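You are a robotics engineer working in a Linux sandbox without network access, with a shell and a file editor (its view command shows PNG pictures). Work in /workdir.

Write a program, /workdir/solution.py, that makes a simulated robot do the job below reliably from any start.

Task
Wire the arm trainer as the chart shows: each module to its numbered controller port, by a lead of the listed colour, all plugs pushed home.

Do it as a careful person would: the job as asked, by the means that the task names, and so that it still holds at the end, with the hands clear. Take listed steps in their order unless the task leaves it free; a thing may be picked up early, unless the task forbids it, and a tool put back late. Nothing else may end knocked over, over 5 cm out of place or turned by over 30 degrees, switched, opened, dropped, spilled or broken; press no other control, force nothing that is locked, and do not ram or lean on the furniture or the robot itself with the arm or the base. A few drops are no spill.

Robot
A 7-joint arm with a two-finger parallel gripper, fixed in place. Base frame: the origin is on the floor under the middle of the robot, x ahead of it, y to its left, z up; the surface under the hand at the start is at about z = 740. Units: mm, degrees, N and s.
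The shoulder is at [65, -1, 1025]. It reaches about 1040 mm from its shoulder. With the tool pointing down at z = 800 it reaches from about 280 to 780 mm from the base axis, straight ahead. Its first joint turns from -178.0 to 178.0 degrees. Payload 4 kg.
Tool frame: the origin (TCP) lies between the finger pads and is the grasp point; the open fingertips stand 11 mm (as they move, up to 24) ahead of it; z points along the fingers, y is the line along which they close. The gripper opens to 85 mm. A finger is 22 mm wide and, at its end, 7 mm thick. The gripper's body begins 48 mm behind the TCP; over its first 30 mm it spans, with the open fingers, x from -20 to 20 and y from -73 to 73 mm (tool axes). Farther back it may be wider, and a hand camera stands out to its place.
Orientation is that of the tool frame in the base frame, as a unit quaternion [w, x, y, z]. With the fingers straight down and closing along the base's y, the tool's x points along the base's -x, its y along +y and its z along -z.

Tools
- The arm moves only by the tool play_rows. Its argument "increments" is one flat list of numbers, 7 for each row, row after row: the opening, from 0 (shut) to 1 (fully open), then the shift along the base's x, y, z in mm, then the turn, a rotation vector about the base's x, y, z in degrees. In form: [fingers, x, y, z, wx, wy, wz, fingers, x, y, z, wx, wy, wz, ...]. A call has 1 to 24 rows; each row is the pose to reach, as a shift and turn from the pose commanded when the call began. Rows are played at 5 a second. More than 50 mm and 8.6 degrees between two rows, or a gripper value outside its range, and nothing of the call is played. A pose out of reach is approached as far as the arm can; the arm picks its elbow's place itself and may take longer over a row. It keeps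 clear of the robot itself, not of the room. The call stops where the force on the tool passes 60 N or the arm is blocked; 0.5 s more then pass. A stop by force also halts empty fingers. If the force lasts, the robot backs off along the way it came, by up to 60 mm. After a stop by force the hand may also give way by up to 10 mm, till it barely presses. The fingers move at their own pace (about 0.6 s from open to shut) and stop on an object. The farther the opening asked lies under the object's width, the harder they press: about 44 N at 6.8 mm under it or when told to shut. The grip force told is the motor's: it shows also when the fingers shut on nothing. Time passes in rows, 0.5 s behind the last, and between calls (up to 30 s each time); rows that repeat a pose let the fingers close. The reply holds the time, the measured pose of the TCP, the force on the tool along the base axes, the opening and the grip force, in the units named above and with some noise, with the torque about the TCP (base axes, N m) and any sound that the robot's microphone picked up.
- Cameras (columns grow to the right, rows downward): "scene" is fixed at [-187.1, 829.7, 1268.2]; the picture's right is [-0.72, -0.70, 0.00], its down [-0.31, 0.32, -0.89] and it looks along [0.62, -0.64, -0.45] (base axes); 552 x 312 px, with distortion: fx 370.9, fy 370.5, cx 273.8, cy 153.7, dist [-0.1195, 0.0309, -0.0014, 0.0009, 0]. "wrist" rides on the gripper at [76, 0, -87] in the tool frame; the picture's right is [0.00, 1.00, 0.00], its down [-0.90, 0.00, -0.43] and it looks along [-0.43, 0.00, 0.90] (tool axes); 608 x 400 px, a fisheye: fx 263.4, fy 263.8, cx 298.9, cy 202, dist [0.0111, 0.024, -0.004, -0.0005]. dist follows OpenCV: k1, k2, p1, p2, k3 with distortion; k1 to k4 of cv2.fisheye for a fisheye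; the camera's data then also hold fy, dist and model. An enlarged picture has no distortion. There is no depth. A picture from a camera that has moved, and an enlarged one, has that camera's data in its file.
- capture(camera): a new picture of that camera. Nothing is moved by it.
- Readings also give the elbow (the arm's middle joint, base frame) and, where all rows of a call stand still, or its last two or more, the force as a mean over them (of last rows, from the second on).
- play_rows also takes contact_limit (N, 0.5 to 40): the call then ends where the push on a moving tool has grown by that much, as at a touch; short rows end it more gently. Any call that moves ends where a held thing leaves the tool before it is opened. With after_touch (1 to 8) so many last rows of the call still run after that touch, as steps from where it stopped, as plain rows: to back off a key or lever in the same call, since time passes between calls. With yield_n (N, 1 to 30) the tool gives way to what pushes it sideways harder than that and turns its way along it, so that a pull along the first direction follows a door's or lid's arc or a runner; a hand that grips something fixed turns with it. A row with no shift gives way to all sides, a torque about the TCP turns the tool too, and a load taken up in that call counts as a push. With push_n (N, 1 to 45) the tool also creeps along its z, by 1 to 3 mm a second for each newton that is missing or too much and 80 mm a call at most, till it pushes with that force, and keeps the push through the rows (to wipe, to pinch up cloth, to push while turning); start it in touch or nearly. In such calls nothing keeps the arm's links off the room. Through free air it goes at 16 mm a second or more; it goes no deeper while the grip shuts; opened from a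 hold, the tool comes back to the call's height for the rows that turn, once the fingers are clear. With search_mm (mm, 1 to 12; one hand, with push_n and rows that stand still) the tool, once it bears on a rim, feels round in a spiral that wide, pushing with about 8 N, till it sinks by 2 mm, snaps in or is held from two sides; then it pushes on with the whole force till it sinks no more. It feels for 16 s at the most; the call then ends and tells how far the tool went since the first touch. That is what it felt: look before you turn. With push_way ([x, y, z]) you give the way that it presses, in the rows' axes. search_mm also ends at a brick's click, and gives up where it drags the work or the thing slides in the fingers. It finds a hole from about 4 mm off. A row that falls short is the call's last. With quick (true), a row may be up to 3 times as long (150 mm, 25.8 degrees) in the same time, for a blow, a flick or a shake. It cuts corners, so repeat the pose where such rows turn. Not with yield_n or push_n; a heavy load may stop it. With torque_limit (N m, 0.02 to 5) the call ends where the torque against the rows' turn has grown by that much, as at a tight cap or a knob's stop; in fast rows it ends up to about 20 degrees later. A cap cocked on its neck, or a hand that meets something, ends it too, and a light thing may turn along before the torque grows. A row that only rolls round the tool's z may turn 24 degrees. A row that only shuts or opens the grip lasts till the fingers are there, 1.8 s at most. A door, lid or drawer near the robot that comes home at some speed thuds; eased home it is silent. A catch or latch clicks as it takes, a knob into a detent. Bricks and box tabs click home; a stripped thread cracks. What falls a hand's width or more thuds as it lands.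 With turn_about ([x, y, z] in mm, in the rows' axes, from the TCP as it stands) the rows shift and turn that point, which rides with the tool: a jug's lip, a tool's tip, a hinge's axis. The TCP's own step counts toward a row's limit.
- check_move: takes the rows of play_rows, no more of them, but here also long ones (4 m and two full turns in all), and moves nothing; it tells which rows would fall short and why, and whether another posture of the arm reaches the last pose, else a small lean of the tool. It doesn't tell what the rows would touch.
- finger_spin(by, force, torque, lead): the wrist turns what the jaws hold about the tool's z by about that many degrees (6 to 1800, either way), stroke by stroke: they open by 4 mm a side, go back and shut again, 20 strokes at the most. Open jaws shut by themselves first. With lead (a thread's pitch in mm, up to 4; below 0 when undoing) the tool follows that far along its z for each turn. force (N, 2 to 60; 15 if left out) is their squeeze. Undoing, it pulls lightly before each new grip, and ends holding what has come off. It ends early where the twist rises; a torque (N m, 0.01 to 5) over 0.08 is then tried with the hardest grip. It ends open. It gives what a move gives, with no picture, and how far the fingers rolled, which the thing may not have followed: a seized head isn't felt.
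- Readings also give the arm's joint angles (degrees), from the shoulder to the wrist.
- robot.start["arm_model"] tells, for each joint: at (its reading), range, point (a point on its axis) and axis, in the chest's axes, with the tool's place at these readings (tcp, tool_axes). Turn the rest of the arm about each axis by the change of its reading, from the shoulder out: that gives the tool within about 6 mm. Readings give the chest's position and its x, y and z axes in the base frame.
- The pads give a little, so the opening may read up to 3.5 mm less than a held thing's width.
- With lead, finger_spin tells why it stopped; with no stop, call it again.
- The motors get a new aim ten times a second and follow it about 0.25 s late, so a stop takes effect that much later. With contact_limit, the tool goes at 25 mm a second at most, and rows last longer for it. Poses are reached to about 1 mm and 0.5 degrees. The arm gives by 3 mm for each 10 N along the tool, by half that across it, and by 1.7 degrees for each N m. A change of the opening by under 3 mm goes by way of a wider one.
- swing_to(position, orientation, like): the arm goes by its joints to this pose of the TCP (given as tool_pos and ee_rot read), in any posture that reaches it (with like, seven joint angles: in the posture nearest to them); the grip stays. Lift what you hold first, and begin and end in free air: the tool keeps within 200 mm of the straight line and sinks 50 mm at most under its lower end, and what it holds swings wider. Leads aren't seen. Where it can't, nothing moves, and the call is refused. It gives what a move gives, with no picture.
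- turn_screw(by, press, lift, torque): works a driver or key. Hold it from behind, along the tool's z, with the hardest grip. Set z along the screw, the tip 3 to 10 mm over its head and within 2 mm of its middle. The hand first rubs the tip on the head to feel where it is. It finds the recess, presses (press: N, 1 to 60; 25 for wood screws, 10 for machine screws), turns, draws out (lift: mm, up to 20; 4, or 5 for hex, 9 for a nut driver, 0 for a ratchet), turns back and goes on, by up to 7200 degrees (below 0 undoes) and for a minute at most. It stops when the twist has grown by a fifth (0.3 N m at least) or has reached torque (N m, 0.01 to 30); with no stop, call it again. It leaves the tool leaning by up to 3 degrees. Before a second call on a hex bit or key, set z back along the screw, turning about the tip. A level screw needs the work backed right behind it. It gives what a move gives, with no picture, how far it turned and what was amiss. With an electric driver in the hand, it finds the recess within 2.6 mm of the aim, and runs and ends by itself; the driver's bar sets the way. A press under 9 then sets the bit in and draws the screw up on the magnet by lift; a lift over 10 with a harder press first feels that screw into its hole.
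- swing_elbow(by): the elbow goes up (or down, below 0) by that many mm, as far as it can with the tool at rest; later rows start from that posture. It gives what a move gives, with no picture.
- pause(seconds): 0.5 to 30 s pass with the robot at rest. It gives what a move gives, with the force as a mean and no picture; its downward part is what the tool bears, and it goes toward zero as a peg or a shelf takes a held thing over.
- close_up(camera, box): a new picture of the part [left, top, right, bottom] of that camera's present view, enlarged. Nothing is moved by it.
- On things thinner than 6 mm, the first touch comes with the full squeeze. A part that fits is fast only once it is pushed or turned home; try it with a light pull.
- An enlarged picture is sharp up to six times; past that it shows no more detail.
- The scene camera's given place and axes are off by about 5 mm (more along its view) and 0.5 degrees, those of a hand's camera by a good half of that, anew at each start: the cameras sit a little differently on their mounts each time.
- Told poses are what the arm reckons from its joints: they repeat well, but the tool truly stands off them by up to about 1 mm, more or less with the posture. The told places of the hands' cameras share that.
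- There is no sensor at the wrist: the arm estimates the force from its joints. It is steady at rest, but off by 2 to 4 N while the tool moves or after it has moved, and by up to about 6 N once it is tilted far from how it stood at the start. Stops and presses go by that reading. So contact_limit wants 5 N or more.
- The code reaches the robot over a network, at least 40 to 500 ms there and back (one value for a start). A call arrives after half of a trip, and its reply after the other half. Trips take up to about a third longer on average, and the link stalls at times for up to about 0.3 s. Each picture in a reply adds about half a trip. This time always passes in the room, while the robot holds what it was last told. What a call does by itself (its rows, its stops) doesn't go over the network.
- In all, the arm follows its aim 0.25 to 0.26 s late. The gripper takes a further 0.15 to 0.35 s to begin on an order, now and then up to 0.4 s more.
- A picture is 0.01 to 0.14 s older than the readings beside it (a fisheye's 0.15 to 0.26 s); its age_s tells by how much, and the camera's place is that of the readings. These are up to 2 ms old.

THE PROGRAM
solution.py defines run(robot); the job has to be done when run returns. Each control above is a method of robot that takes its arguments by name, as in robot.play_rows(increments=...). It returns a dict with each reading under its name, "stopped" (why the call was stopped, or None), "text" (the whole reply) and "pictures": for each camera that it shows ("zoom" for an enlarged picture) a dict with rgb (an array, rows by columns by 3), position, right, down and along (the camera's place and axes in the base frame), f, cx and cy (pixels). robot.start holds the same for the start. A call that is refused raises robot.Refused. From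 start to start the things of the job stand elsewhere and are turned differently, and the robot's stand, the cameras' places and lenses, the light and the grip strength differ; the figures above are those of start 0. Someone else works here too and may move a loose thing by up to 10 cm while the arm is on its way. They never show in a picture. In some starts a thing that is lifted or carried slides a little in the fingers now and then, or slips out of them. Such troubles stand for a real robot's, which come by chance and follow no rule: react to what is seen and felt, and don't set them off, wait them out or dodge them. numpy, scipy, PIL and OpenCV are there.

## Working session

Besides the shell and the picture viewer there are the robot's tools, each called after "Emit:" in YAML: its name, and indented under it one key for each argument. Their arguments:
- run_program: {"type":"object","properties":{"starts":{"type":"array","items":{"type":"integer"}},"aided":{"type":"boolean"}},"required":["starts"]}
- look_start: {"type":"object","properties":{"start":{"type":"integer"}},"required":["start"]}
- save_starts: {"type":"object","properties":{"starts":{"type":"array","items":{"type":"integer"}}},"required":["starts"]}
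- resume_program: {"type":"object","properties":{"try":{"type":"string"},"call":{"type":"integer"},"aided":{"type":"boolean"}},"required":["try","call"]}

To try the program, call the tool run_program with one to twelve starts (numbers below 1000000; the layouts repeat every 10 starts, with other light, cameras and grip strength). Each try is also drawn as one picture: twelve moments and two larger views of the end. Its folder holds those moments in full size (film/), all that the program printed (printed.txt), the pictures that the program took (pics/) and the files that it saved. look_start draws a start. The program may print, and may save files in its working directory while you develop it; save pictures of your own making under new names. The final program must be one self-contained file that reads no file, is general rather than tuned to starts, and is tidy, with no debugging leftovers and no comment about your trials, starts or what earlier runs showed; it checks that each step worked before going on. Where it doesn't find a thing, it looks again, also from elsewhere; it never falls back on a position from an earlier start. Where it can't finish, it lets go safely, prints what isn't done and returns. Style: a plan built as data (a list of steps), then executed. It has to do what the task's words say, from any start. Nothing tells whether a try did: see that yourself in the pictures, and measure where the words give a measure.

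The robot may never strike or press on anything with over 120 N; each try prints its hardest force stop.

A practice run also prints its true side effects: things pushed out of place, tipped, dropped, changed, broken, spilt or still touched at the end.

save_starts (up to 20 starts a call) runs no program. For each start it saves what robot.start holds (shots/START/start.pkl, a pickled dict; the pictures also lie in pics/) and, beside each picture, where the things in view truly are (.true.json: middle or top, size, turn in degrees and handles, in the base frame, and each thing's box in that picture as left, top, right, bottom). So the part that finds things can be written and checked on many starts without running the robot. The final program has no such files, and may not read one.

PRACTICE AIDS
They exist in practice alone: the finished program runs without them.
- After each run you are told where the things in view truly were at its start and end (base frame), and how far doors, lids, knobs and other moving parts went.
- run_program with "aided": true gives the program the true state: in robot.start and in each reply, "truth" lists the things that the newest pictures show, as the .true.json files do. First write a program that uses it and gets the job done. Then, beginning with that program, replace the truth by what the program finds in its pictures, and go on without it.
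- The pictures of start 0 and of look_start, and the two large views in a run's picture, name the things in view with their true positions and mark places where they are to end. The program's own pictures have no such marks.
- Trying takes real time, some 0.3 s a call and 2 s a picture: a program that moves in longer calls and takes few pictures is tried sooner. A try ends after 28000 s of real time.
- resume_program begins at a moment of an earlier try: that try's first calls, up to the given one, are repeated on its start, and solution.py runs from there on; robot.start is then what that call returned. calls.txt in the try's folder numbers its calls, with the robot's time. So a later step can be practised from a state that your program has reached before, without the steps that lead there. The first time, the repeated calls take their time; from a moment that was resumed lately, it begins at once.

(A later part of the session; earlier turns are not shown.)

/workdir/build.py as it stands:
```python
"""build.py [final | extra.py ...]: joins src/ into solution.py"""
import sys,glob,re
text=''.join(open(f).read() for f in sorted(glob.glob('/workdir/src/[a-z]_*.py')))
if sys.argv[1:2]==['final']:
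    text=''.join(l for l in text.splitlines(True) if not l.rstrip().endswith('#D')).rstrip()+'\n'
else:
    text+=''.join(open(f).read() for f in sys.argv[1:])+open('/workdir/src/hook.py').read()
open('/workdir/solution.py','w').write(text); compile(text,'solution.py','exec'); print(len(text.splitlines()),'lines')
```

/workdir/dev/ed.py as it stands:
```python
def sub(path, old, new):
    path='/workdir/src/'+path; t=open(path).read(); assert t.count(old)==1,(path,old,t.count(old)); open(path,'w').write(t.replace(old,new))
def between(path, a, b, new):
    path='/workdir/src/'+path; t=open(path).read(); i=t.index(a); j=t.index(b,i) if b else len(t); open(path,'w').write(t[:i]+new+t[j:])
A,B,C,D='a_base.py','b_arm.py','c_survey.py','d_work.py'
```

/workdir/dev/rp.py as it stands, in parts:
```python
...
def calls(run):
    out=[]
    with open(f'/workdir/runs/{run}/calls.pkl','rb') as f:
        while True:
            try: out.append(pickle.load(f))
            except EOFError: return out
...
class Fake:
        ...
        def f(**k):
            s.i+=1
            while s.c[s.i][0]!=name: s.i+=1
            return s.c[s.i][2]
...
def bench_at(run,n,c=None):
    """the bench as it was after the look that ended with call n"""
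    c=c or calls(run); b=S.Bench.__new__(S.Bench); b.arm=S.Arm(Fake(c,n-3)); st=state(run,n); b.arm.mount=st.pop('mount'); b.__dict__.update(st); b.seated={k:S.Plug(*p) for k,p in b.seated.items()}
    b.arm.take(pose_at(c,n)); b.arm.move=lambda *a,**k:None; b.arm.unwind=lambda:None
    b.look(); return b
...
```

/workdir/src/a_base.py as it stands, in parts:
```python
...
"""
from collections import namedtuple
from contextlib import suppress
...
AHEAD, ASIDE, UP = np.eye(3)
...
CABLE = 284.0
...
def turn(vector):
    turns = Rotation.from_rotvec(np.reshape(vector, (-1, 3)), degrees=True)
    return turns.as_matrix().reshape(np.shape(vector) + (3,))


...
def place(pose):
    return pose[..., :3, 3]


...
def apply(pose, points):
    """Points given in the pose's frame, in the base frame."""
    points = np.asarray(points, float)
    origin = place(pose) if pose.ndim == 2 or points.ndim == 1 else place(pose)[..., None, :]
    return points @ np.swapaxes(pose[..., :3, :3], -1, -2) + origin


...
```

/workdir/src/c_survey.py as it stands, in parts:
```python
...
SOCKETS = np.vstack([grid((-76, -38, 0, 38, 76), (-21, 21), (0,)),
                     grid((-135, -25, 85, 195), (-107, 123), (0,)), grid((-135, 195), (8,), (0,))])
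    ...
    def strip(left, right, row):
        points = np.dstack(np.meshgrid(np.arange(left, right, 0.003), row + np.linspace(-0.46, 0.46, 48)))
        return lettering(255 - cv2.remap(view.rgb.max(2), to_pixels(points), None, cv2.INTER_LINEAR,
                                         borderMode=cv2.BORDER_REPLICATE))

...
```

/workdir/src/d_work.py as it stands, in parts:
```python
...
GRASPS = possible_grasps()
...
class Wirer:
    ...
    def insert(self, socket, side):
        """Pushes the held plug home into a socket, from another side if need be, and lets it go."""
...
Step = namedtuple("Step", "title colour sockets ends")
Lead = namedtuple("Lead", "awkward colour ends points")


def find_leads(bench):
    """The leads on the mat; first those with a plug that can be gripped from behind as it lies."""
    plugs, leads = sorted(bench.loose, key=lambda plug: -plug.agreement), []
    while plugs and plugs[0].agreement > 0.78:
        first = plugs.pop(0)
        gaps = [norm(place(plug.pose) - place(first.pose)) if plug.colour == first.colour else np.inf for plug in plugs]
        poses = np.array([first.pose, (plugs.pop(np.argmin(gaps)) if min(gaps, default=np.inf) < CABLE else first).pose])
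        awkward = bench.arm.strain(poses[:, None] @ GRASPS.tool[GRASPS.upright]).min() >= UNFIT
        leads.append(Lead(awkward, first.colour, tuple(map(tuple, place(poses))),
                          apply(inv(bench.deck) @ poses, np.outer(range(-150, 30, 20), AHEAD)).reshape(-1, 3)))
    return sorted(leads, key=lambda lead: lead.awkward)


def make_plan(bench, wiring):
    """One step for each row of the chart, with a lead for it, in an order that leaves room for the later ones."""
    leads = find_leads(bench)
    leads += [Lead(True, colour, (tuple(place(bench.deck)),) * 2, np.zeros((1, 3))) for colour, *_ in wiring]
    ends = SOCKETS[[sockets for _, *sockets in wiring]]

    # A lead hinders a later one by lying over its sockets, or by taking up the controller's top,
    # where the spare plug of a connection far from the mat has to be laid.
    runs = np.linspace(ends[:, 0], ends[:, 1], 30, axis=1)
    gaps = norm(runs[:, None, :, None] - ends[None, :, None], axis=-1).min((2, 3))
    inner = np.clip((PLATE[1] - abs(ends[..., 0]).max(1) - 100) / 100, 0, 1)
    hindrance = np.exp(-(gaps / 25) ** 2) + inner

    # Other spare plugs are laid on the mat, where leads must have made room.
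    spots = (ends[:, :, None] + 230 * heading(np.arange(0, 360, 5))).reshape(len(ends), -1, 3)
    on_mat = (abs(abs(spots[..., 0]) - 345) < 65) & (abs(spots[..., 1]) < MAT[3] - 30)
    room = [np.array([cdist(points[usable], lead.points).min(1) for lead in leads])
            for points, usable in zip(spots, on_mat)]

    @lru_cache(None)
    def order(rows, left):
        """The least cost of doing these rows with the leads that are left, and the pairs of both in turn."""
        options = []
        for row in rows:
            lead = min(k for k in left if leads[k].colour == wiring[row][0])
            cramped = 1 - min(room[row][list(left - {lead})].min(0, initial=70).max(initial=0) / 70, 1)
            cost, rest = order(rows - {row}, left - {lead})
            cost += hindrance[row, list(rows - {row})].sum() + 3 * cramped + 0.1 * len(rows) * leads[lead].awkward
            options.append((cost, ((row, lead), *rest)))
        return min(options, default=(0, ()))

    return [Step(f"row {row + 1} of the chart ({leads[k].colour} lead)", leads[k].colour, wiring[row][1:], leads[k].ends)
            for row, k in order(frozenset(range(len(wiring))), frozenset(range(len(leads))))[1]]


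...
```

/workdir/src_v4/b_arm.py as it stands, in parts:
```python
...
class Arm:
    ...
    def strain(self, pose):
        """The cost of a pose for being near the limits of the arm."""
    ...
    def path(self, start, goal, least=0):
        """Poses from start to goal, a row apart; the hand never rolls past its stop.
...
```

View /workdir/v/a.png

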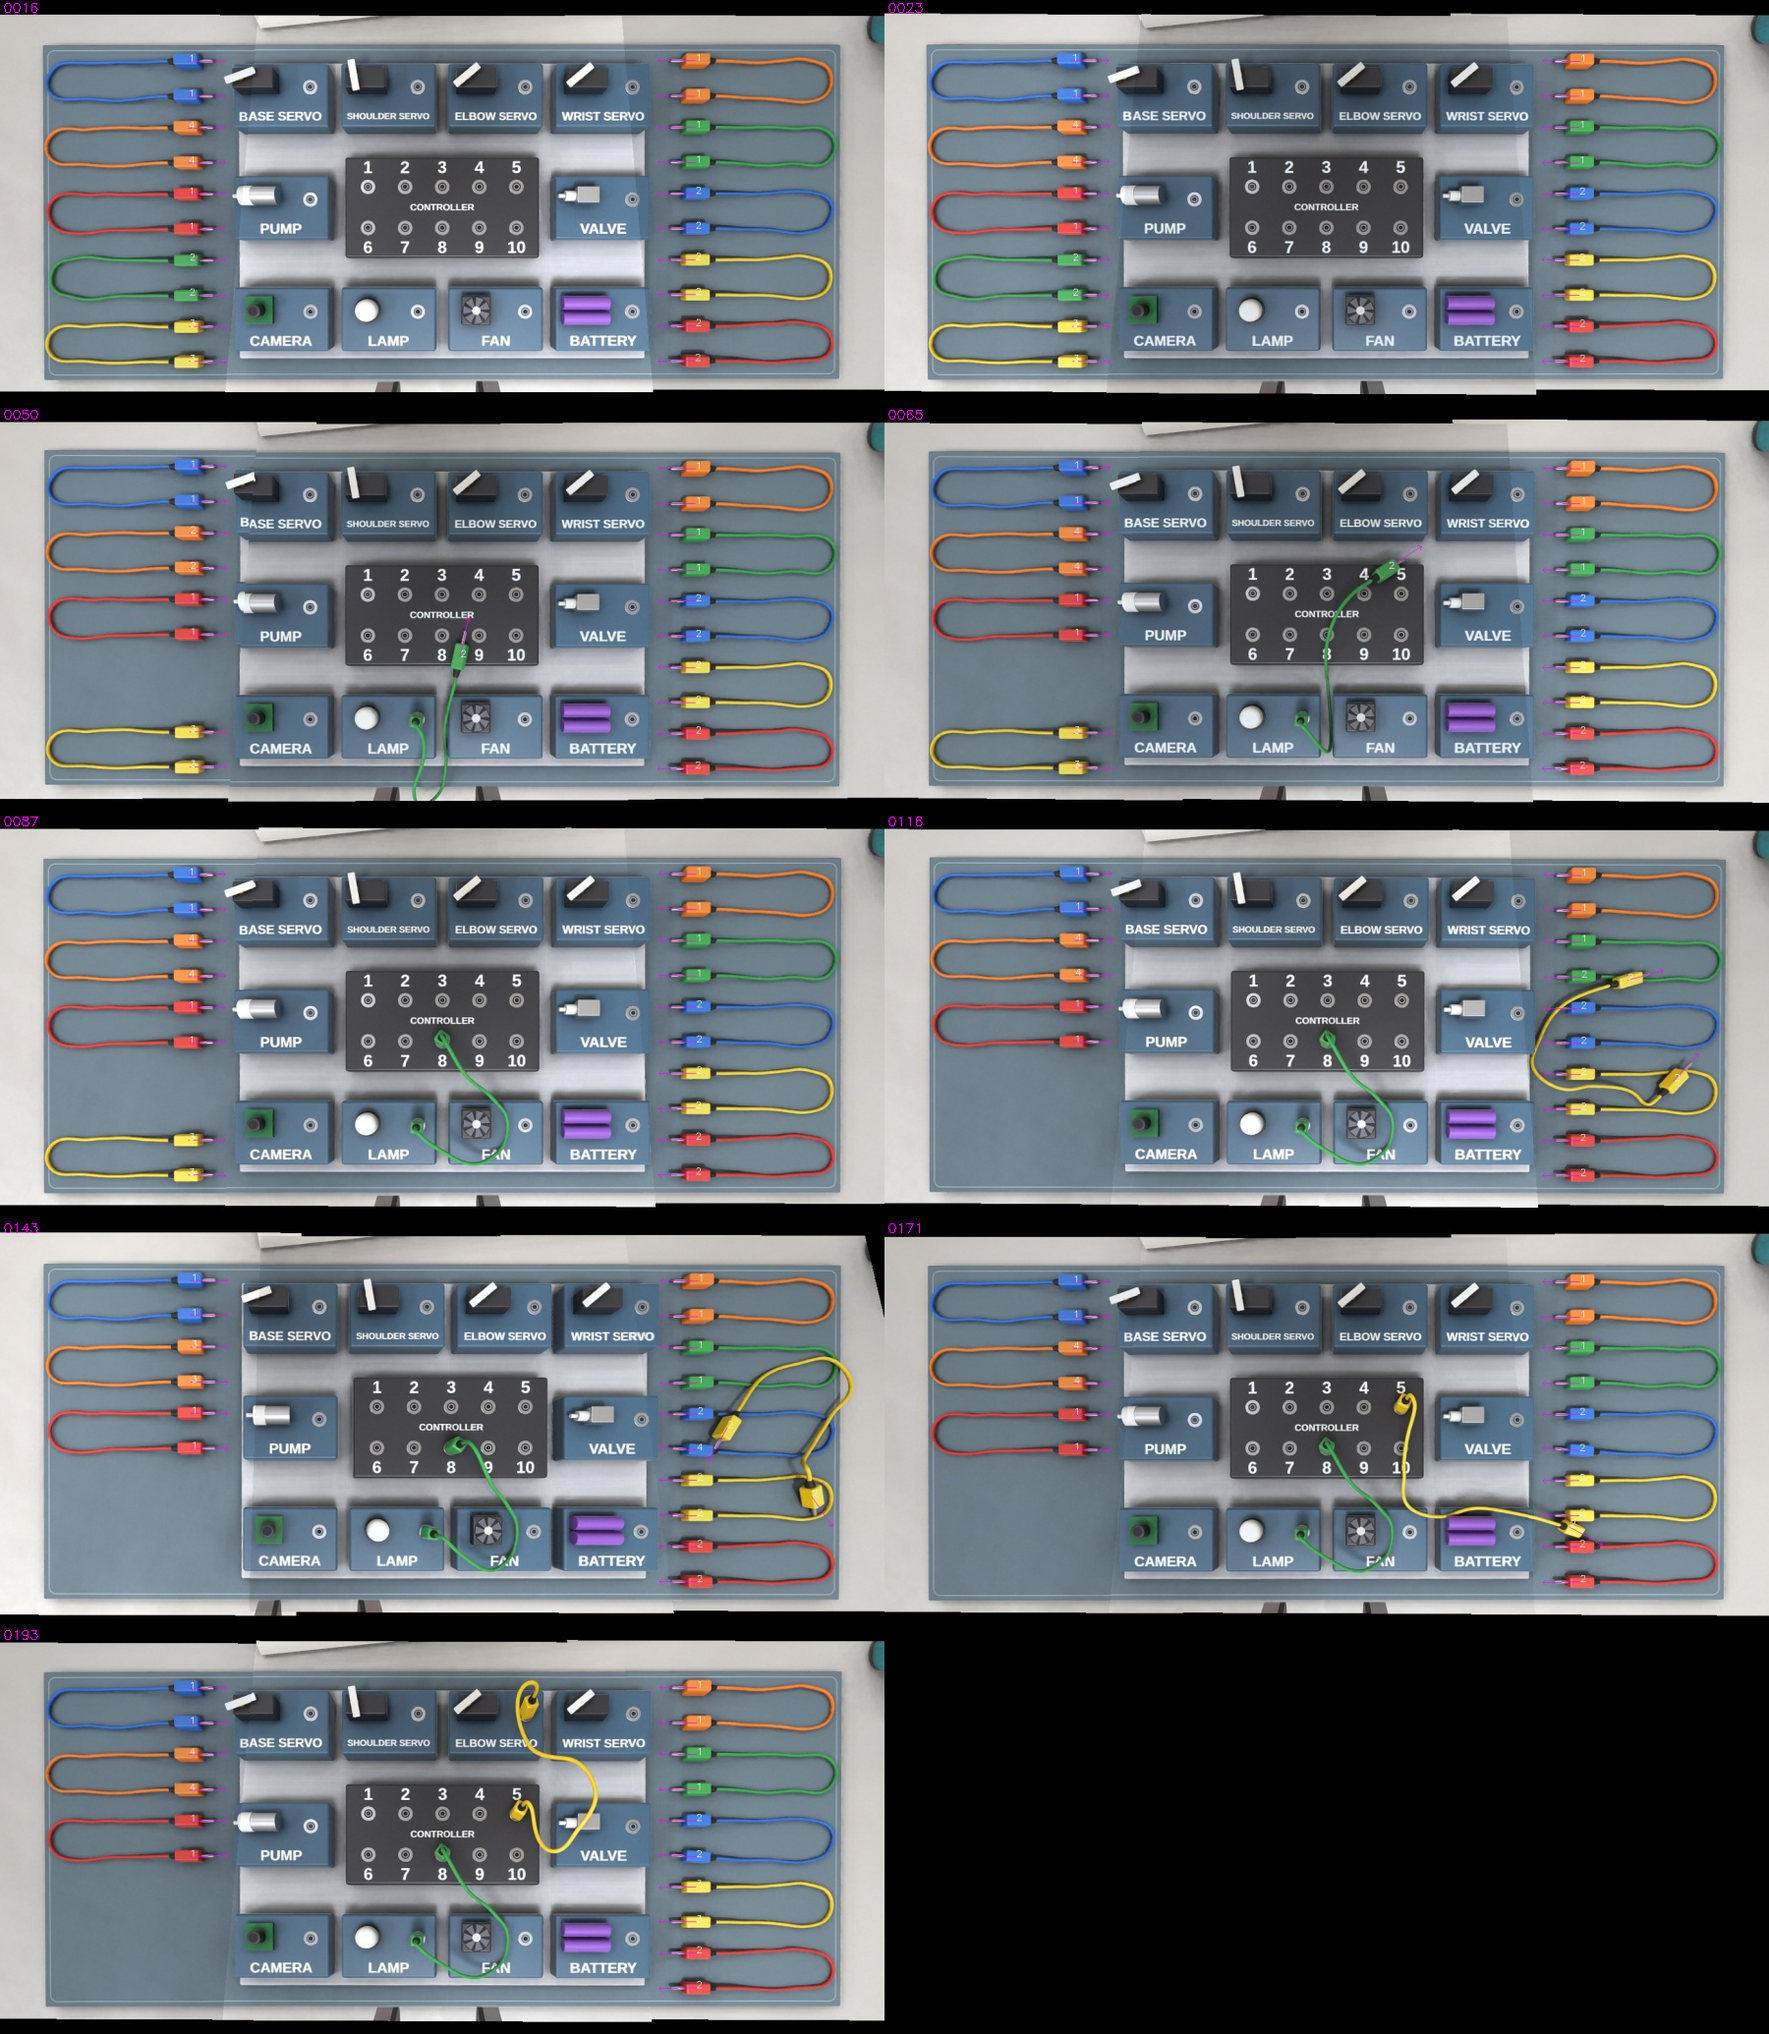

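```bash
cd /workdir; cat > dev/e22.py <<'E'
from ed import *
between(D,'def find_leads(','    ends = SOCKETS[[sockets','''def find_leads(bench):
    """The leads on the mat; awkward is one with no plug that can be gripped from behind as it lies."""
    plugs, leads = sorted(bench.loose, key=lambda plug: -plug.agreement), []
    while plugs and plugs[0].agreement > 0.78:
        first = plugs.pop(0)
        gaps = [norm(place(plug.pose) - place(first.pose)) if plug.colour == first.colour else np.inf for plug in plugs]
        poses = np.array([first.pose, (plugs.pop(np.argmin(gaps)) if min(gaps, default=np.inf) < CABLE else first).pose])
        awkward = (bench.arm.strain(poses[:, None] @ GRASPS.tool) + GRASPS.cost).min() > 25
        leads.append(Lead(awkward, first.colour, tuple(map(tuple, place(poses))),
                          apply(inv(bench.deck) @ poses, np.outer(range(-150, 30, 20), AHEAD)).reshape(-1, 3)))
    return leads


def make_plan(bench, wiring):
    """One step for each row of the chart, with a lead for it, in an order that leaves room for the later ones."""
    leads = find_leads(bench)
    unseen = Counter(colour for colour, *_ in wiring) - Counter(lead.colour for lead in leads)
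    leads += [Lead(True, colour, (tuple(place(bench.deck)),) * 2, np.zeros((1, 3))) for colour in unseen.elements()]
''')
between(D,'    @lru_cache(None)\n    def order(','    return [Step(f"row','''    @lru_cache(None)
    def order(rows, left):
        """The least cost of doing these rows with the leads that are left, and the pairs of both in turn."""
        options = []
        for row, lead in ((row, lead) for row in rows for lead in left if leads[lead].colour == wiring[row][0]):
            cramped = 1 - min(room[row][list(left - {lead})].min(0, initial=70).max(initial=0) / 70, 1)
            cost, rest = order(rows - {row}, left - {lead})
            cost += hindrance[row, list(rows - {row})].sum() + 4.5 * cramped + 0.1 * len(rows) * leads[lead].awkward
            options.append((cost, ((row, lead), *rest)))
        return min(options, default=(0, ()))

''')
sub(A,'from collections import namedtuple','from collections import Counter, namedtuple')
E
cd dev && python e22.py && cd .. && python build.py; cat > dev/plans.py <<'E'
import sys,time; sys.path.insert(0,'/workdir/dev')
from rp import *
from plan_test import W
for run in sys.argv[1:]:
    c=calls(run); n=min(int(f[3:7]) for f in os.listdir(f'/workdir/runs/{run}') if f.startswith('top'))
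    b=bench_at(run,n,c); t=time.time(); plan=S.make_plan(b,W)
    print(run,' '.join('%s(%+d,%d)'%(p.title[4:6].strip(),*np.mean(S.apply(inv(b.deck),p.ends),0)[:2].round()) for p in plan),round(time.time()-t,1),sum(l.awkward for l in S.find_leads(b)))
E
python dev/plans.py 013_start3{0,1,2,3,4,5,6,7} 012_start28 2>&1 | tail -20
```

```text
1745 lines
013_start30 8(-275,-73) 6(-275,-1) 1(-275,71) 7(+275,-1) 5(+275,-73) 10(+275,-145) 4(-275,-145) 9(-275,143) 2(+275,71) 3(+275,143) 0.6 4
013_start31 8(-275,-72) 6(-276,0) 1(-276,72) 7(+274,1) 5(+274,-71) 4(-275,-144) 10(+274,-143) 9(-276,144) 2(+274,73) 3(+274,145) 0.6 5
013_start32 8(-275,-73) 6(-275,-1) 1(-275,71) 7(+275,-1) 5(+275,-73) 4(-275,-145) 10(+275,-145) 9(-275,143) 2(+275,71) 3(+276,143) 0.6 5
013_start33 8(-274,-71) 6(-274,0) 1(-274,72) 7(+275,0) 5(+275,-72) 4(-274,-143) 10(+275,-143) 9(-274,144) 2(+275,72) 3(+276,145) 0.6 5
013_start34 8(-275,-71) 6(-275,1) 1(-275,73) 7(+275,1) 5(+275,-71) 4(-275,-143) 10(+275,-143) 9(-275,144) 2(+275,73) 3(+275,145) 0.6 5
013_start35 8(-274,-72) 6(-275,0) 1(-274,71) 7(+275,0) 5(+275,-72) 4(-275,-144) 10(+275,-144) 9(-274,143) 2(+275,72) 3(+275,143) 0.6 5
013_start36 8(-276,-72) 6(-276,0) 1(-276,72) 7(+274,0) 5(+275,-72) 4(-277,-145) 10(+275,-144) 9(-276,144) 2(+274,71) 3(+274,143) 0.6 5
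013_start37 8(-275,-72) 6(-275,0) 1(-275,71) 7(+275,0) 5(+275,-72) 4(-275,-144) 10(+275,-144) 9(-275,143) 2(+275,72) 3(+275,144) 0.8 5
012_start28 8(-273,-72) 6(-273,0) 1(-273,71) 7(+274,0) 5(+274,-71) 4(-273,-143) 10(+274,-143) 9(-273,142) 2(+273,71) 3(+273,143) 0.6 5
```

```bash
cd /workdir; cat > dev/e23.py <<'E'
from ed import *
sub(D,'''        for row, lead in ((row, lead) for row in rows for lead in left if leads[lead].colour == wiring[row][0]):
''','''        for row in rows:
            lead = min(k for k in left if leads[k].colour == wiring[row][0])
''')
sub(D,'''reshape(-1, 3)))
    return leads
''','''reshape(-1, 3)))
    return sorted(leads, key=lambda lead: lead.awkwardness)
''')
sub(D,'''awkward = (bench.arm.strain(poses[:, None] @ GRASPS.tool) + GRASPS.cost).min() > 25
        leads.append(Lead(awkward,''','''awkwardness = min((bench.arm.strain(poses[:, None] @ GRASPS.tool) + GRASPS.cost).min() / 30, 1)
        leads.append(Lead(awkwardness,''')
sub(D,'"awkward colour ends points"','"awkwardness colour ends points"')
sub(D,'"""The leads on the mat; awkward is one with no plug that can be gripped from behind as it lies."""','"""The leads on the mat; first those with a plug that is easily gripped from behind as it lies."""')
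sub(D,'''            cost += hindrance[row, list(rows - {row})].sum() + 4.5 * cramped + 0.1 * len(rows) * leads[lead].awkward
''','''            cost += hindrance[row, list(rows - {row})].sum() + 4.5 * cramped + 0.1 * len(rows) * leads[lead].awkwardness
''')
sub(D,'Lead(True, colour,','Lead(1, colour,')
E
cd dev && python e23.py && cd .. && python build.py; sed -i 's/l.awkward /l.awkwardness /' dev/plans.py; python dev/plans.py 013_start3{0,1,2,3,4,5,6,7} 012_start28 2>&1 | tail -20
```

```text
1746 lines
013_start30 8(-275,-73) 6(-275,-1) 1(-275,71) 7(-275,143) 2(+275,71) 3(+275,143) 5(-275,-145) 10(+275,-145) 4(+275,-73) 9(+275,-1) 0.1 5.0592102628273485
013_start31 8(-275,-72) 6(-276,0) 1(-276,72) 7(-276,144) 2(+274,73) 3(+274,145) 5(-275,-144) 10(+274,-143) 4(+274,-71) 9(+274,1) 0.1 5.29952585062477
013_start32 8(-275,-73) 6(-275,-1) 1(-275,71) 7(-275,143) 2(+275,71) 3(+276,143) 5(-275,-145) 10(+275,-145) 9(+275,-1) 4(+275,-73) 0.1 5.234178613132741
013_start33 8(-274,-71) 6(-274,0) 1(-274,72) 7(-274,144) 2(+275,72) 3(+276,145) 5(-274,-143) 10(+275,-143) 4(+275,-72) 9(+275,0) 0.1 5.259586875193353
013_start34 8(-275,-71) 6(-275,1) 1(-275,73) 7(-275,144) 2(+275,73) 3(+275,145) 5(-275,-143) 10(+275,-143) 4(+275,-71) 9(+275,1) 0.1 5.2905516075547325
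013_start35 8(-274,-72) 6(-275,0) 1(-274,71) 7(-274,143) 2(+275,72) 3(+275,143) 5(-275,-144) 10(+275,-144) 4(+275,-72) 9(+275,0) 0.1 5.380286001490117
013_start36 8(-276,-72) 6(-276,0) 1(-276,72) 7(-276,144) 2(+274,71) 3(+274,143) 5(-277,-145) 10(+275,-144) 4(+275,-72) 9(+274,0) 0.1 5.286373996229258
013_start37 8(-275,-72) 6(-275,0) 1(-275,71) 7(-275,143) 2(+275,72) 3(+275,144) 5(-275,-144) 10(+275,-144) 4(+275,-72) 9(+275,0) 0.1 5.250794659832019
012_start28 8(-273,-72) 6(-273,0) 1(-273,71) 7(-273,142) 2(+273,71) 3(+273,143) 5(-273,-143) 10(+274,-143) 4(+274,-71) 9(+274,0) 0.1 5.344739386144514
```

```bash
cd /workdir; python -m pyflakes solution.py 2>&1 | head
```

```text
python3.13: No module named pyflakes
```

Emit:
run_program:
  starts: [40,41,42,43,44,45,46,47,48,49]

```text
start 40: the program ran to its end; ended at 1404 s after 604 calls; force stops 0; side effects: none; picture: runs/018_start40/film.png
truly, at the start (base frame, mm): orange lead middle [334.0, 578.0, 753.0]; orange plug middle [386.0, 497.0, 756.0], turned -40.0 degrees; orange plug middle [413.0, 523.0, 756.0], turned -50.0 degrees; orange lead middle [894.0, 101.0, 753.0]; orange plug middle [815.0, 155.0, 756.0], turned -43.0 degrees; orange plug middle [842.0, 182.0, 756.0], turned -48.0 degrees; yellow lead middle [178.0, 428.0, 753.0]; yellow plug middle [230.0, 347.0, 756.0], turned -40.0 degrees; yellow plug middle [257.0, 373.0, 756.0], turned -50.0 degrees; yellow lead middle [738.0, -49.0, 753.0]; yellow plug middle [660.0, 5.0, 756.0], turned -43.0 degrees; yellow plug middle [687.0, 32.0, 756.0], turned -48.0 degrees; blue lead middle [386.0, 628.0, 753.0]; blue plug middle [437.0, 547.0, 756.0], turned -39.0 degrees; blue plug middle [465.0, 573.0, 756.0], turned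 -48.0 degrees; blue lead middle [790.0, 1.0, 753.0]
truly, at the end (base frame, mm): orange lead middle [525.0, 388.0, 812.0]; orange plug middle [608.0, 368.0, 790.0], turned -63.0 degrees; orange plug middle [499.0, 334.0, 790.0], turned -40.0 degrees; orange lead middle [501.0, 352.0, 827.0]; orange plug middle [552.0, 279.0, 790.0], turned -150.0 degrees; orange plug middle [532.0, 447.0, 790.0], turned 141.0 degrees; yellow lead middle [613.0, 285.0, 805.0]; yellow plug middle [605.0, 225.0, 790.0], turned -80.0 degrees; yellow plug middle [684.0, 289.0, 790.0], turned 118.0 degrees; yellow lead middle [658.0, 199.0, 815.0]; yellow plug middle [761.0, 210.0, 790.0], turned -50.0 degrees; yellow plug middle [578.0, 252.0, 790.0], turned -139.0 degrees; blue lead middle [429.0, 301.0, 826.0]; blue plug middle [449.0, 368.0, 790.0], turned -36.0 degrees; blue plug middle [495.0, 278.0, 790.0], turned -39.0 degrees; blue lead middle [601.0, 200.0, 815.0]

start 41: the program ran to its end; ended at 1759 s after 789 calls; force stops 0; side effects: none; picture: runs/018_start41/film.png
truly, at the start (base frame, mm): orange lead middle [331.0, 567.0, 753.0]; orange plug middle [385.0, 487.0, 756.0], turned -39.0 degrees; orange plug middle [412.0, 514.0, 756.0], turned -48.0 degrees; orange lead middle [903.0, 103.0, 753.0]; orange plug middle [822.0, 156.0, 756.0], turned -41.0 degrees; orange plug middle [849.0, 183.0, 756.0], turned -47.0 degrees; yellow lead middle [179.0, 414.0, 753.0]; yellow plug middle [233.0, 334.0, 756.0], turned -39.0 degrees; yellow plug middle [260.0, 361.0, 756.0], turned -48.0 degrees; yellow lead middle [751.0, -51.0, 753.0]; yellow plug middle [670.0, 2.0, 756.0], turned -41.0 degrees; yellow plug middle [697.0, 29.0,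 756.0], turned -47.0 degrees; blue lead middle [382.0, 618.0, 753.0]; blue plug middle [436.0, 538.0, 756.0], turned -38.0 degrees; blue plug middle [462.0, 565.0, 756.0], turned -47.0 degrees; blue lead middle [801.0, 1.0, 753.0]
truly, at the end (base frame, mm): orange lead middle [534.0, 389.0, 806.0]; orange plug middle [502.0, 326.0, 790.0], turned -62.0 degrees; orange plug middle [610.0, 363.0, 791.0], turned -61.0 degrees; orange lead middle [505.0, 350.0, 829.0]; orange plug middle [556.0, 273.0, 791.0], turned -162.0 degrees; orange plug middle [532.0, 441.0, 791.0], turned 139.0 degrees; yellow lead middle [623.0, 279.0, 806.0]; yellow plug middle [610.0, 220.0, 790.0], turned -170.0 degrees; yellow plug middle [688.0, 286.0, 790.0], turned 118.0 degrees; yellow lead middle [659.0, 229.0, 810.0]; yellow plug middle [583.0, 246.0, 790.0], turned -112.0 degrees; yellow plug middle [766.0, 208.0, 790.0], turned -55.0 degrees; blue lead middle [434.0, 291.0, 829.0]; blue plug middle [451.0, 359.0, 791.0], turned -30.0 degrees; blue plug middle [500.0, 270.0, 791.0], turned -49.0 degrees; blue lead middle [626.0, 156.0, 813.0]

start 42: the program ran to its end; ended at 1835 s after 777 calls; force stops 0; side effects: none; picture: runs/018_start42/film.png
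truly, at the start (base frame, mm): orange lead middle [367.0, 526.0, 753.0]; orange plug middle [424.0, 448.0, 756.0], turned -37.0 degrees; orange plug middle [449.0, 476.0, 756.0], turned -46.0 degrees; orange lead middle [954.0, 82.0, 753.0]; orange plug middle [872.0, 132.0, 756.0], turned -39.0 degrees; orange plug middle [898.0, 160.0, 756.0], turned -45.0 degrees; yellow lead middle [221.0, 368.0, 753.0]; yellow plug middle [277.0, 290.0, 756.0], turned -37.0 degrees; yellow plug middle [303.0, 318.0, 756.0], turned -46.0 degrees; yellow lead middle [807.0, -76.0, 753.0]; yellow plug middle [726.0, -27.0, 756.0], turned -39.0 degrees; yellow plug middle [751.0, 1.0, 756.0], turned -45.0 degrees; blue lead middle [416.0, 579.0, 753.0]; blue plug middle [473.0, 501.0, 756.0], turned -36.0 degrees; blue plug middle [498.0, 529.0, 756.0], turned -45.0 degrees; blue lead middle [856.0, -24.0, 753.0]
truly, at the end (base frame, mm): orange lead middle [591.0, 358.0, 806.0]; orange plug middle [544.0, 291.0, 790.0], turned -62.0 degrees; orange plug middle [650.0, 332.0, 790.0], turned -65.0 degrees; orange lead middle [555.0, 325.0, 846.0]; orange plug middle [600.0, 240.0, 790.0], turned 120.0 degrees; orange plug middle [569.0, 406.0, 791.0], turned 132.0 degrees; yellow lead middle [726.0, 246.0, 801.0]; yellow plug middle [656.0, 189.0, 790.0], turned 157.0 degrees; yellow plug middle [732.0, 259.0, 792.0], turned -131.0 degrees; yellow lead middle [729.0, 227.0, 820.0]; yellow plug middle [628.0, 215.0, 791.0], turned -70.0 degrees; yellow plug middle [813.0, 185.0, 790.0], turned 50.0 degrees; blue lead middle [523.0, 325.0, 832.0]; blue plug middle [491.0, 321.0, 791.0], turned -40.0 degrees; blue plug middle [544.0, 235.0, 791.0], turned -120.0 degrees; blue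 lead middle [660.0, 155.0, 812.0]

start 43: the program ran to its end; ended at 1827 s after 742 calls; force stops 0; side effects: none; picture: runs/018_start43/film.png
truly, at the start (base frame, mm): orange lead middle [389.0, 501.0, 753.0]; orange plug middle [443.0, 421.0, 756.0], turned -39.0 degrees; orange plug middle [470.0, 448.0, 756.0], turned -48.0 degrees; orange lead middle [961.0, 37.0, 753.0]; orange plug middle [881.0, 90.0, 756.0], turned -41.0 degrees; orange plug middle [908.0, 117.0, 756.0], turned -46.0 degrees; yellow lead middle [237.0, 347.0, 753.0]; yellow plug middle [291.0, 267.0, 756.0], turned -39.0 degrees; yellow plug middle [318.0, 294.0, 756.0], turned -48.0 degrees; yellow lead middle [809.0, -116.0, 753.0]; yellow plug middle [729.0, -64.0, 756.0], turned -41.0 degrees; yellow plug middle [756.0, -37.0, 756.0], turned -46.0 degrees; blue lead middle [440.0, 552.0, 753.0]; blue plug middle [494.0, 472.0, 756.0], turned -37.0 degrees; blue plug middle [520.0, 499.0, 756.0], turned -46.0 degrees; blue lead middle [860.0, -65.0, 753.0]
truly, at the end (base frame, mm): orange lead middle [590.0, 320.0, 809.0]; orange plug middle [669.0, 297.0, 790.0], turned -71.0 degrees; orange plug middle [561.0, 260.0, 790.0], turned -62.0 degrees; orange lead middle [605.0, 294.0, 812.0]; orange plug middle [615.0, 207.0, 790.0], turned -69.0 degrees; orange plug middle [590.0, 374.0, 791.0], turned -51.0 degrees; yellow lead middle [681.0, 212.0, 809.0]; yellow plug middle [669.0, 154.0, 790.0], turned -170.0 degrees; yellow plug middle [747.0, 220.0, 790.0], turned 119.0 degrees; yellow lead middle [728.0, 160.0, 806.0]; yellow plug middle [825.0, 143.0, 790.0], turned 52.0 degrees; yellow plug middle [642.0, 180.0, 790.0], turned -41.0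 degrees; blue lead middle [535.0, 295.0, 828.0]; blue plug middle [509.0, 293.0, 790.0], turned -41.0 degrees; blue plug middle [558.0, 204.0, 790.0], turned -122.0 degrees; blue lead middle [650.0, 108.0, 826.0]

start 44: the program ran to its end; ended at 1610 s after 710 calls; force stops 0; side effects: none; picture: runs/018_start44/film.png
truly, at the start (base frame, mm): orange lead middle [376.0, 476.0, 753.0]; orange plug middle [430.0, 396.0, 756.0], turned -39.0 degrees; orange plug middle [457.0, 423.0, 756.0], turned -48.0 degrees; orange lead middle [946.0, 10.0, 753.0]; orange plug middle [866.0, 63.0, 756.0], turned -41.0 degrees; orange plug middle [893.0, 90.0, 756.0], turned -47.0 degrees; yellow lead middle [224.0, 323.0, 753.0]; yellow plug middle [278.0, 243.0, 756.0], turned -39.0 degrees; yellow plug middle [304.0, 270.0, 756.0], turned -48.0 degrees; yellow lead middle [794.0, -143.0, 753.0]; yellow plug middle [714.0, -90.0, 756.0], turned -41.0 degrees; yellow plug middle [741.0, -63.0, 756.0], turned -47.0 degrees; blue lead middle [427.0, 527.0, 753.0]; blue plug middle [481.0, 447.0, 756.0], turned -38.0 degrees; blue plug middle [508.0, 474.0, 756.0], turned -47.0 degrees; blue lead middle [845.0, -92.0, 753.0]
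truly, at the end (base frame, mm): orange lead middle [577.0, 297.0, 807.0]; orange plug middle [547.0, 235.0, 790.0], turned -51.0 degrees; orange plug middle [655.0, 271.0, 790.0], turned -70.0 degrees; orange lead middle [548.0, 269.0, 841.0]; orange plug middle [600.0, 181.0, 790.0], turned -161.0 degrees; orange plug middle [577.0, 350.0, 792.0], turned -79.0 degrees; yellow lead middle [668.0, 187.0, 808.0]; yellow plug middle [654.0, 128.0, 791.0], turned -169.0 degrees; yellow plug middle [733.0, 194.0, 790.0], turned 119.0 degrees; yellow lead middle [715.0, 98.0, 816.0]; yellow plug middle [627.0, 155.0, 790.0], turned -19.0 degrees; yellow plug middle [810.0, 116.0, 790.0], turned -51.0 degrees; blue lead middle [529.0, 270.0, 832.0]; blue plug middle [496.0, 268.0, 790.0], turned -41.0 degrees; blue plug middle [544.0, 179.0, 790.0], turned -123.0 degrees; blue lead middle [663.0, 103.0, 827.0]

start 45: the program ran to its end; ended at 1600 s after 776 calls; force stops 0; side effects: none; picture: runs/018_start45/film.png
truly, at the start (base frame, mm): orange lead middle [329.0, 499.0, 753.0]; orange plug middle [383.0, 419.0, 756.0], turned -39.0 degrees; orange plug middle [410.0, 446.0, 756.0], turned -48.0 degrees; orange lead middle [901.0, 35.0, 753.0]; yellow lead middle [177.0, 346.0, 753.0]; yellow plug middle [231.0, 266.0, 756.0], turned -39.0 degrees; yellow plug middle [258.0, 293.0, 756.0], turned -48.0 degrees; yellow plug middle [668.0, -66.0, 756.0], turned -41.0 degrees; yellow plug middle [695.0, -39.0, 756.0], turned -47.0 degrees; blue lead middle [380.0, 550.0, 753.0]; blue plug middle [434.0, 470.0, 756.0], turned -38.0 degrees; blue plug middle [461.0, 497.0, 756.0], turned -47.0 degrees; blue lead middle [799.0, -67.0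, 753.0]; blue plug middle [719.0, -15.0, 756.0], turned -40.0 degrees; green lead middle [228.0, 396.0, 753.0]; green plug middle [282.0, 317.0, 756.0], turned -49.0 degrees
truly, at the end (base frame, mm): orange lead middle [527.0, 315.0, 811.0]; orange plug middle [608.0, 295.0, 791.0], turned -62.0 degrees; orange plug middle [500.0, 259.0, 790.0], turned -62.0 degrees; orange lead middle [500.0, 282.0, 830.0]; orange plug middle [555.0, 205.0, 790.0], turned -159.0 degrees; orange plug middle [530.0, 373.0, 790.0], turned 143.0 degrees; yellow lead middle [612.0, 205.0, 796.0]; yellow plug middle [608.0, 152.0, 790.0], turned -80.0 degrees; yellow plug middle [687.0, 218.0, 791.0], turned 117.0 degrees; yellow lead middle [648.0, 161.0, 808.0]; yellow plug middle [765.0, 141.0, 790.0], turned 125.0 degrees; yellow plug middle [582.0, 179.0, 792.0], turned 41.0 degrees; blue lead middle [484.0, 293.0, 827.0]; blue plug middle [449.0, 291.0, 790.0], turned -42.0 degrees; blue plug middle [498.0, 202.0, 790.0], turned -122.0 degrees; blue lead middle [629.0, 124.0, 810.0]

start 46: the program ran to its end; ended at 1594 s after 696 calls; force stops 0; side effects: none; picture: runs/018_start46/film.png
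truly, at the start (base frame, mm): orange lead middle [404.0, 486.0, 753.0]; orange plug middle [458.0, 407.0, 756.0], turned -39.0 degrees; orange plug middle [485.0, 434.0, 756.0], turned -48.0 degrees; orange lead middle [977.0, 24.0, 753.0]; orange plug middle [897.0, 76.0, 756.0], turned -41.0 degrees; orange plug middle [923.0, 104.0, 756.0], turned -46.0 degrees; yellow lead middle [253.0, 333.0, 753.0]; yellow plug middle [307.0, 253.0, 756.0], turned -39.0 degrees; yellow plug middle [334.0, 280.0, 756.0], turned -48.0 degrees; yellow lead middle [826.0, -130.0, 753.0]; yellow plug middle [745.0, -78.0, 756.0], turned -41.0 degrees; yellow plug middle [772.0, -50.0, 756.0], turned -46.0 degrees; blue lead middle [455.0, 538.0, 753.0]; blue plug middle [509.0, 458.0, 756.0], turned -37.0 degrees; blue plug middle [536.0, 485.0, 756.0], turned -46.0 degrees; blue lead middle [876.0, -79.0, 753.0]
truly, at the end (base frame, mm): orange lead middle [607.0, 307.0, 811.0]; orange plug middle [684.0, 283.0, 790.0], turned -83.0 degrees; orange plug middle [576.0, 246.0, 791.0], turned -62.0 degrees; orange lead middle [638.0, 278.0, 813.0]; orange plug middle [630.0, 193.0, 790.0], turned -161.0 degrees; orange plug middle [606.0, 360.0, 790.0], turned -49.0 degrees; yellow lead middle [757.0, 131.0, 820.0]; yellow plug middle [763.0, 206.0, 790.0], turned 118.0 degrees; yellow plug middle [685.0, 140.0, 791.0], turned 99.0 degrees; yellow lead middle [724.0, 116.0, 824.0]; yellow plug middle [658.0, 166.0, 790.0], turned -138.0 degrees; yellow plug middle [841.0, 129.0, 791.0], turned -57.0 degrees; blue lead middle [553.0, 281.0, 832.0]; blue plug middle [525.0, 278.0, 790.0], turned -42.0 degrees; blue plug middle [574.0, 190.0, 790.0], turned -121.0 degrees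; blue lead middle [696.0, 85.0, 816.0]

start 47: the program ran to its end; ended at 1709 s after 751 calls; force stops 0; side effects: none; picture: runs/018_start47/film.png
truly, at the start (base frame, mm): orange lead middle [403.0, 499.0, 753.0]; orange plug middle [457.0, 419.0, 756.0], turned -38.0 degrees; orange plug middle [484.0, 446.0, 756.0], turned -48.0 degrees; orange lead middle [976.0, 37.0, 753.0]; orange plug middle [896.0, 90.0, 756.0], turned -41.0 degrees; orange plug middle [923.0, 117.0, 756.0], turned -46.0 degrees; yellow lead middle [252.0, 345.0, 753.0]; yellow plug middle [306.0, 265.0, 756.0], turned -38.0 degrees; yellow plug middle [333.0, 292.0, 756.0], turned -48.0 degrees; yellow lead middle [825.0, -117.0, 753.0]; yellow plug middle [745.0, -65.0, 756.0], turned -41.0 degrees; yellow plug middle [771.0, -37.0, 756.0], turned -46.0 degrees; blue lead middle [453.0, 550.0, 753.0]; blue plug middle [508.0, 471.0, 756.0], turned -37.0 degrees; blue plug middle [534.0, 498.0, 756.0], turned -46.0 degrees; blue lead middle [876.0, -65.0, 753.0]
truly, at the end (base frame, mm): orange lead middle [627.0, 255.0, 803.0]; orange plug middle [708.0, 226.0, 790.0], turned -92.0 degrees; orange plug middle [595.0, 210.0, 790.0], turned -73.0 degrees; orange lead middle [658.0, 245.0, 815.0]; orange plug middle [638.0, 147.0, 790.0], turned -79.0 degrees; orange plug middle [645.0, 316.0, 790.0], turned -60.0 degrees; yellow lead middle [713.0, 149.0, 799.0]; yellow plug middle [681.0, 85.0, 791.0], turned -129.0 degrees; yellow plug middle [770.0, 135.0, 790.0], turned -143.0 degrees; yellow lead middle [731.0, 102.0, 809.0]; yellow plug middle [832.0, 46.0, 790.0], turned 43.0 degrees; yellow plug middle [660.0, 116.0, 790.0], turned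 125.0 degrees; blue lead middle [602.0, 242.0, 800.0]; blue plug middle [551.0, 251.0, 790.0], turned -133.0 degrees; blue plug middle [582.0, 155.0, 790.0], turned -133.0 degrees; blue lead middle [651.0, 45.0, 830.0]

start 48: the program ran to its end; ended at 1684 s after 738 calls; force stops 0; side effects: none; picture: runs/018_start48/film.png
truly, at the start (base frame, mm): orange lead middle [326.0, 500.0, 753.0]; orange plug middle [382.0, 422.0, 756.0], turned -37.0 degrees; orange plug middle [408.0, 449.0, 756.0], turned -47.0 degrees; orange lead middle [909.0, 51.0, 753.0]; orange plug middle [828.0, 101.0, 756.0], turned -40.0 degrees; orange plug middle [854.0, 129.0, 756.0], turned -45.0 degrees; yellow lead middle [179.0, 343.0, 753.0]; yellow plug middle [234.0, 264.0, 756.0], turned -37.0 degrees; yellow plug middle [260.0, 292.0, 756.0], turned -47.0 degrees; yellow lead middle [762.0, -107.0, 753.0]; yellow plug middle [680.0, -56.0, 756.0], turned -40.0 degrees; yellow plug middle [706.0, -28.0, 756.0], turned -45.0 degrees; blue lead middle [376.0, 552.0, 753.0]; blue plug middle [432.0, 474.0, 756.0], turned -36.0 degrees; blue plug middle [458.0, 502.0, 756.0], turned -45.0 degrees; blue lead middle [811.0, -54.0, 753.0]
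truly, at the end (base frame, mm): orange lead middle [580.0, 256.0, 813.0]; orange plug middle [611.0, 304.0, 790.0], turned 120.0 degrees; orange plug middle [504.0, 265.0, 790.0], turned -64.0 degrees; orange lead middle [502.0, 289.0, 835.0]; orange plug middle [530.0, 379.0, 790.0], turned 154.0 degrees; orange plug middle [559.0, 213.0, 790.0], turned 115.0 degrees; yellow lead middle [621.0, 202.0, 807.0]; yellow plug middle [614.0, 160.0, 790.0], turned -154.0 degrees; yellow plug middle [691.0, 228.0, 790.0], turned 136.0 degrees; yellow lead middle [663.0, 141.0, 819.0]; yellow plug middle [586.0, 186.0, 793.0], turned 123.0 degrees; yellow plug middle [771.0, 153.0, 790.0], turned 128.0 degrees; blue lead middle [499.0, 298.0, 830.0]; blue plug middle [452.0, 296.0, 790.0], turned -101.0 degrees; blue plug middle [502.0, 208.0, 790.0], turned -121.0 degrees; blue lead middle [613.0, 137.0, 821.0]

start 49: the program ran to its end; ended at 1456 s after 636 calls; force stops 0; side effects: none; picture: runs/018_start49/film.png
truly, at the start (base frame, mm): orange lead middle [322.0, 567.0, 753.0]; orange plug middle [377.0, 488.0, 756.0], turned -38.0 degrees; orange plug middle [403.0, 515.0, 756.0], turned -47.0 degrees; orange lead middle [899.0, 110.0, 753.0]; orange plug middle [818.0, 162.0, 756.0], turned -41.0 degrees; orange plug middle [844.0, 189.0, 756.0], turned -46.0 degrees; yellow lead middle [172.0, 412.0, 753.0]; yellow plug middle [227.0, 333.0, 756.0], turned -38.0 degrees; yellow plug middle [253.0, 360.0, 756.0], turned -47.0 degrees; yellow lead middle [749.0, -45.0, 753.0]; yellow plug middle [694.0, 34.0, 756.0], turned -46.0 degrees; blue lead middle [372.0, 619.0, 753.0]; blue plug middle [427.0, 540.0, 756.0], turned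 -37.0 degrees; blue plug middle [453.0, 567.0, 756.0], turned -46.0 degrees; blue lead middle [799.0, 7.0, 753.0]; green lead middle [222.0, 464.0, 753.0]
truly, at the end (base frame, mm): orange lead middle [531.0, 396.0, 807.0]; orange plug middle [496.0, 329.0, 790.0], turned -62.0 degrees; orange plug middle [603.0, 367.0, 792.0], turned -61.0 degrees; orange lead middle [498.0, 351.0, 829.0]; orange plug middle [551.0, 276.0, 790.0], turned -161.0 degrees; orange plug middle [524.0, 443.0, 793.0], turned 142.0 degrees; yellow lead middle [616.0, 283.0, 809.0]; yellow plug middle [605.0, 224.0, 790.0], turned -169.0 degrees; yellow plug middle [683.0, 291.0, 790.0], turned 119.0 degrees; yellow lead middle [658.0, 226.0, 811.0]; yellow plug middle [578.0, 250.0, 791.0], turned 41.0 degrees; yellow plug middle [761.0, 214.0, 790.0], turned -51.0 degrees; blue lead middle [428.0, 292.0, 828.0]; blue plug middle [444.0, 361.0, 790.0], turned -37.0 degrees; blue plug middle [494.0, 273.0, 790.0], turned -41.0 degrees; blue lead middle [603.0, 199.0, 809.0]
```

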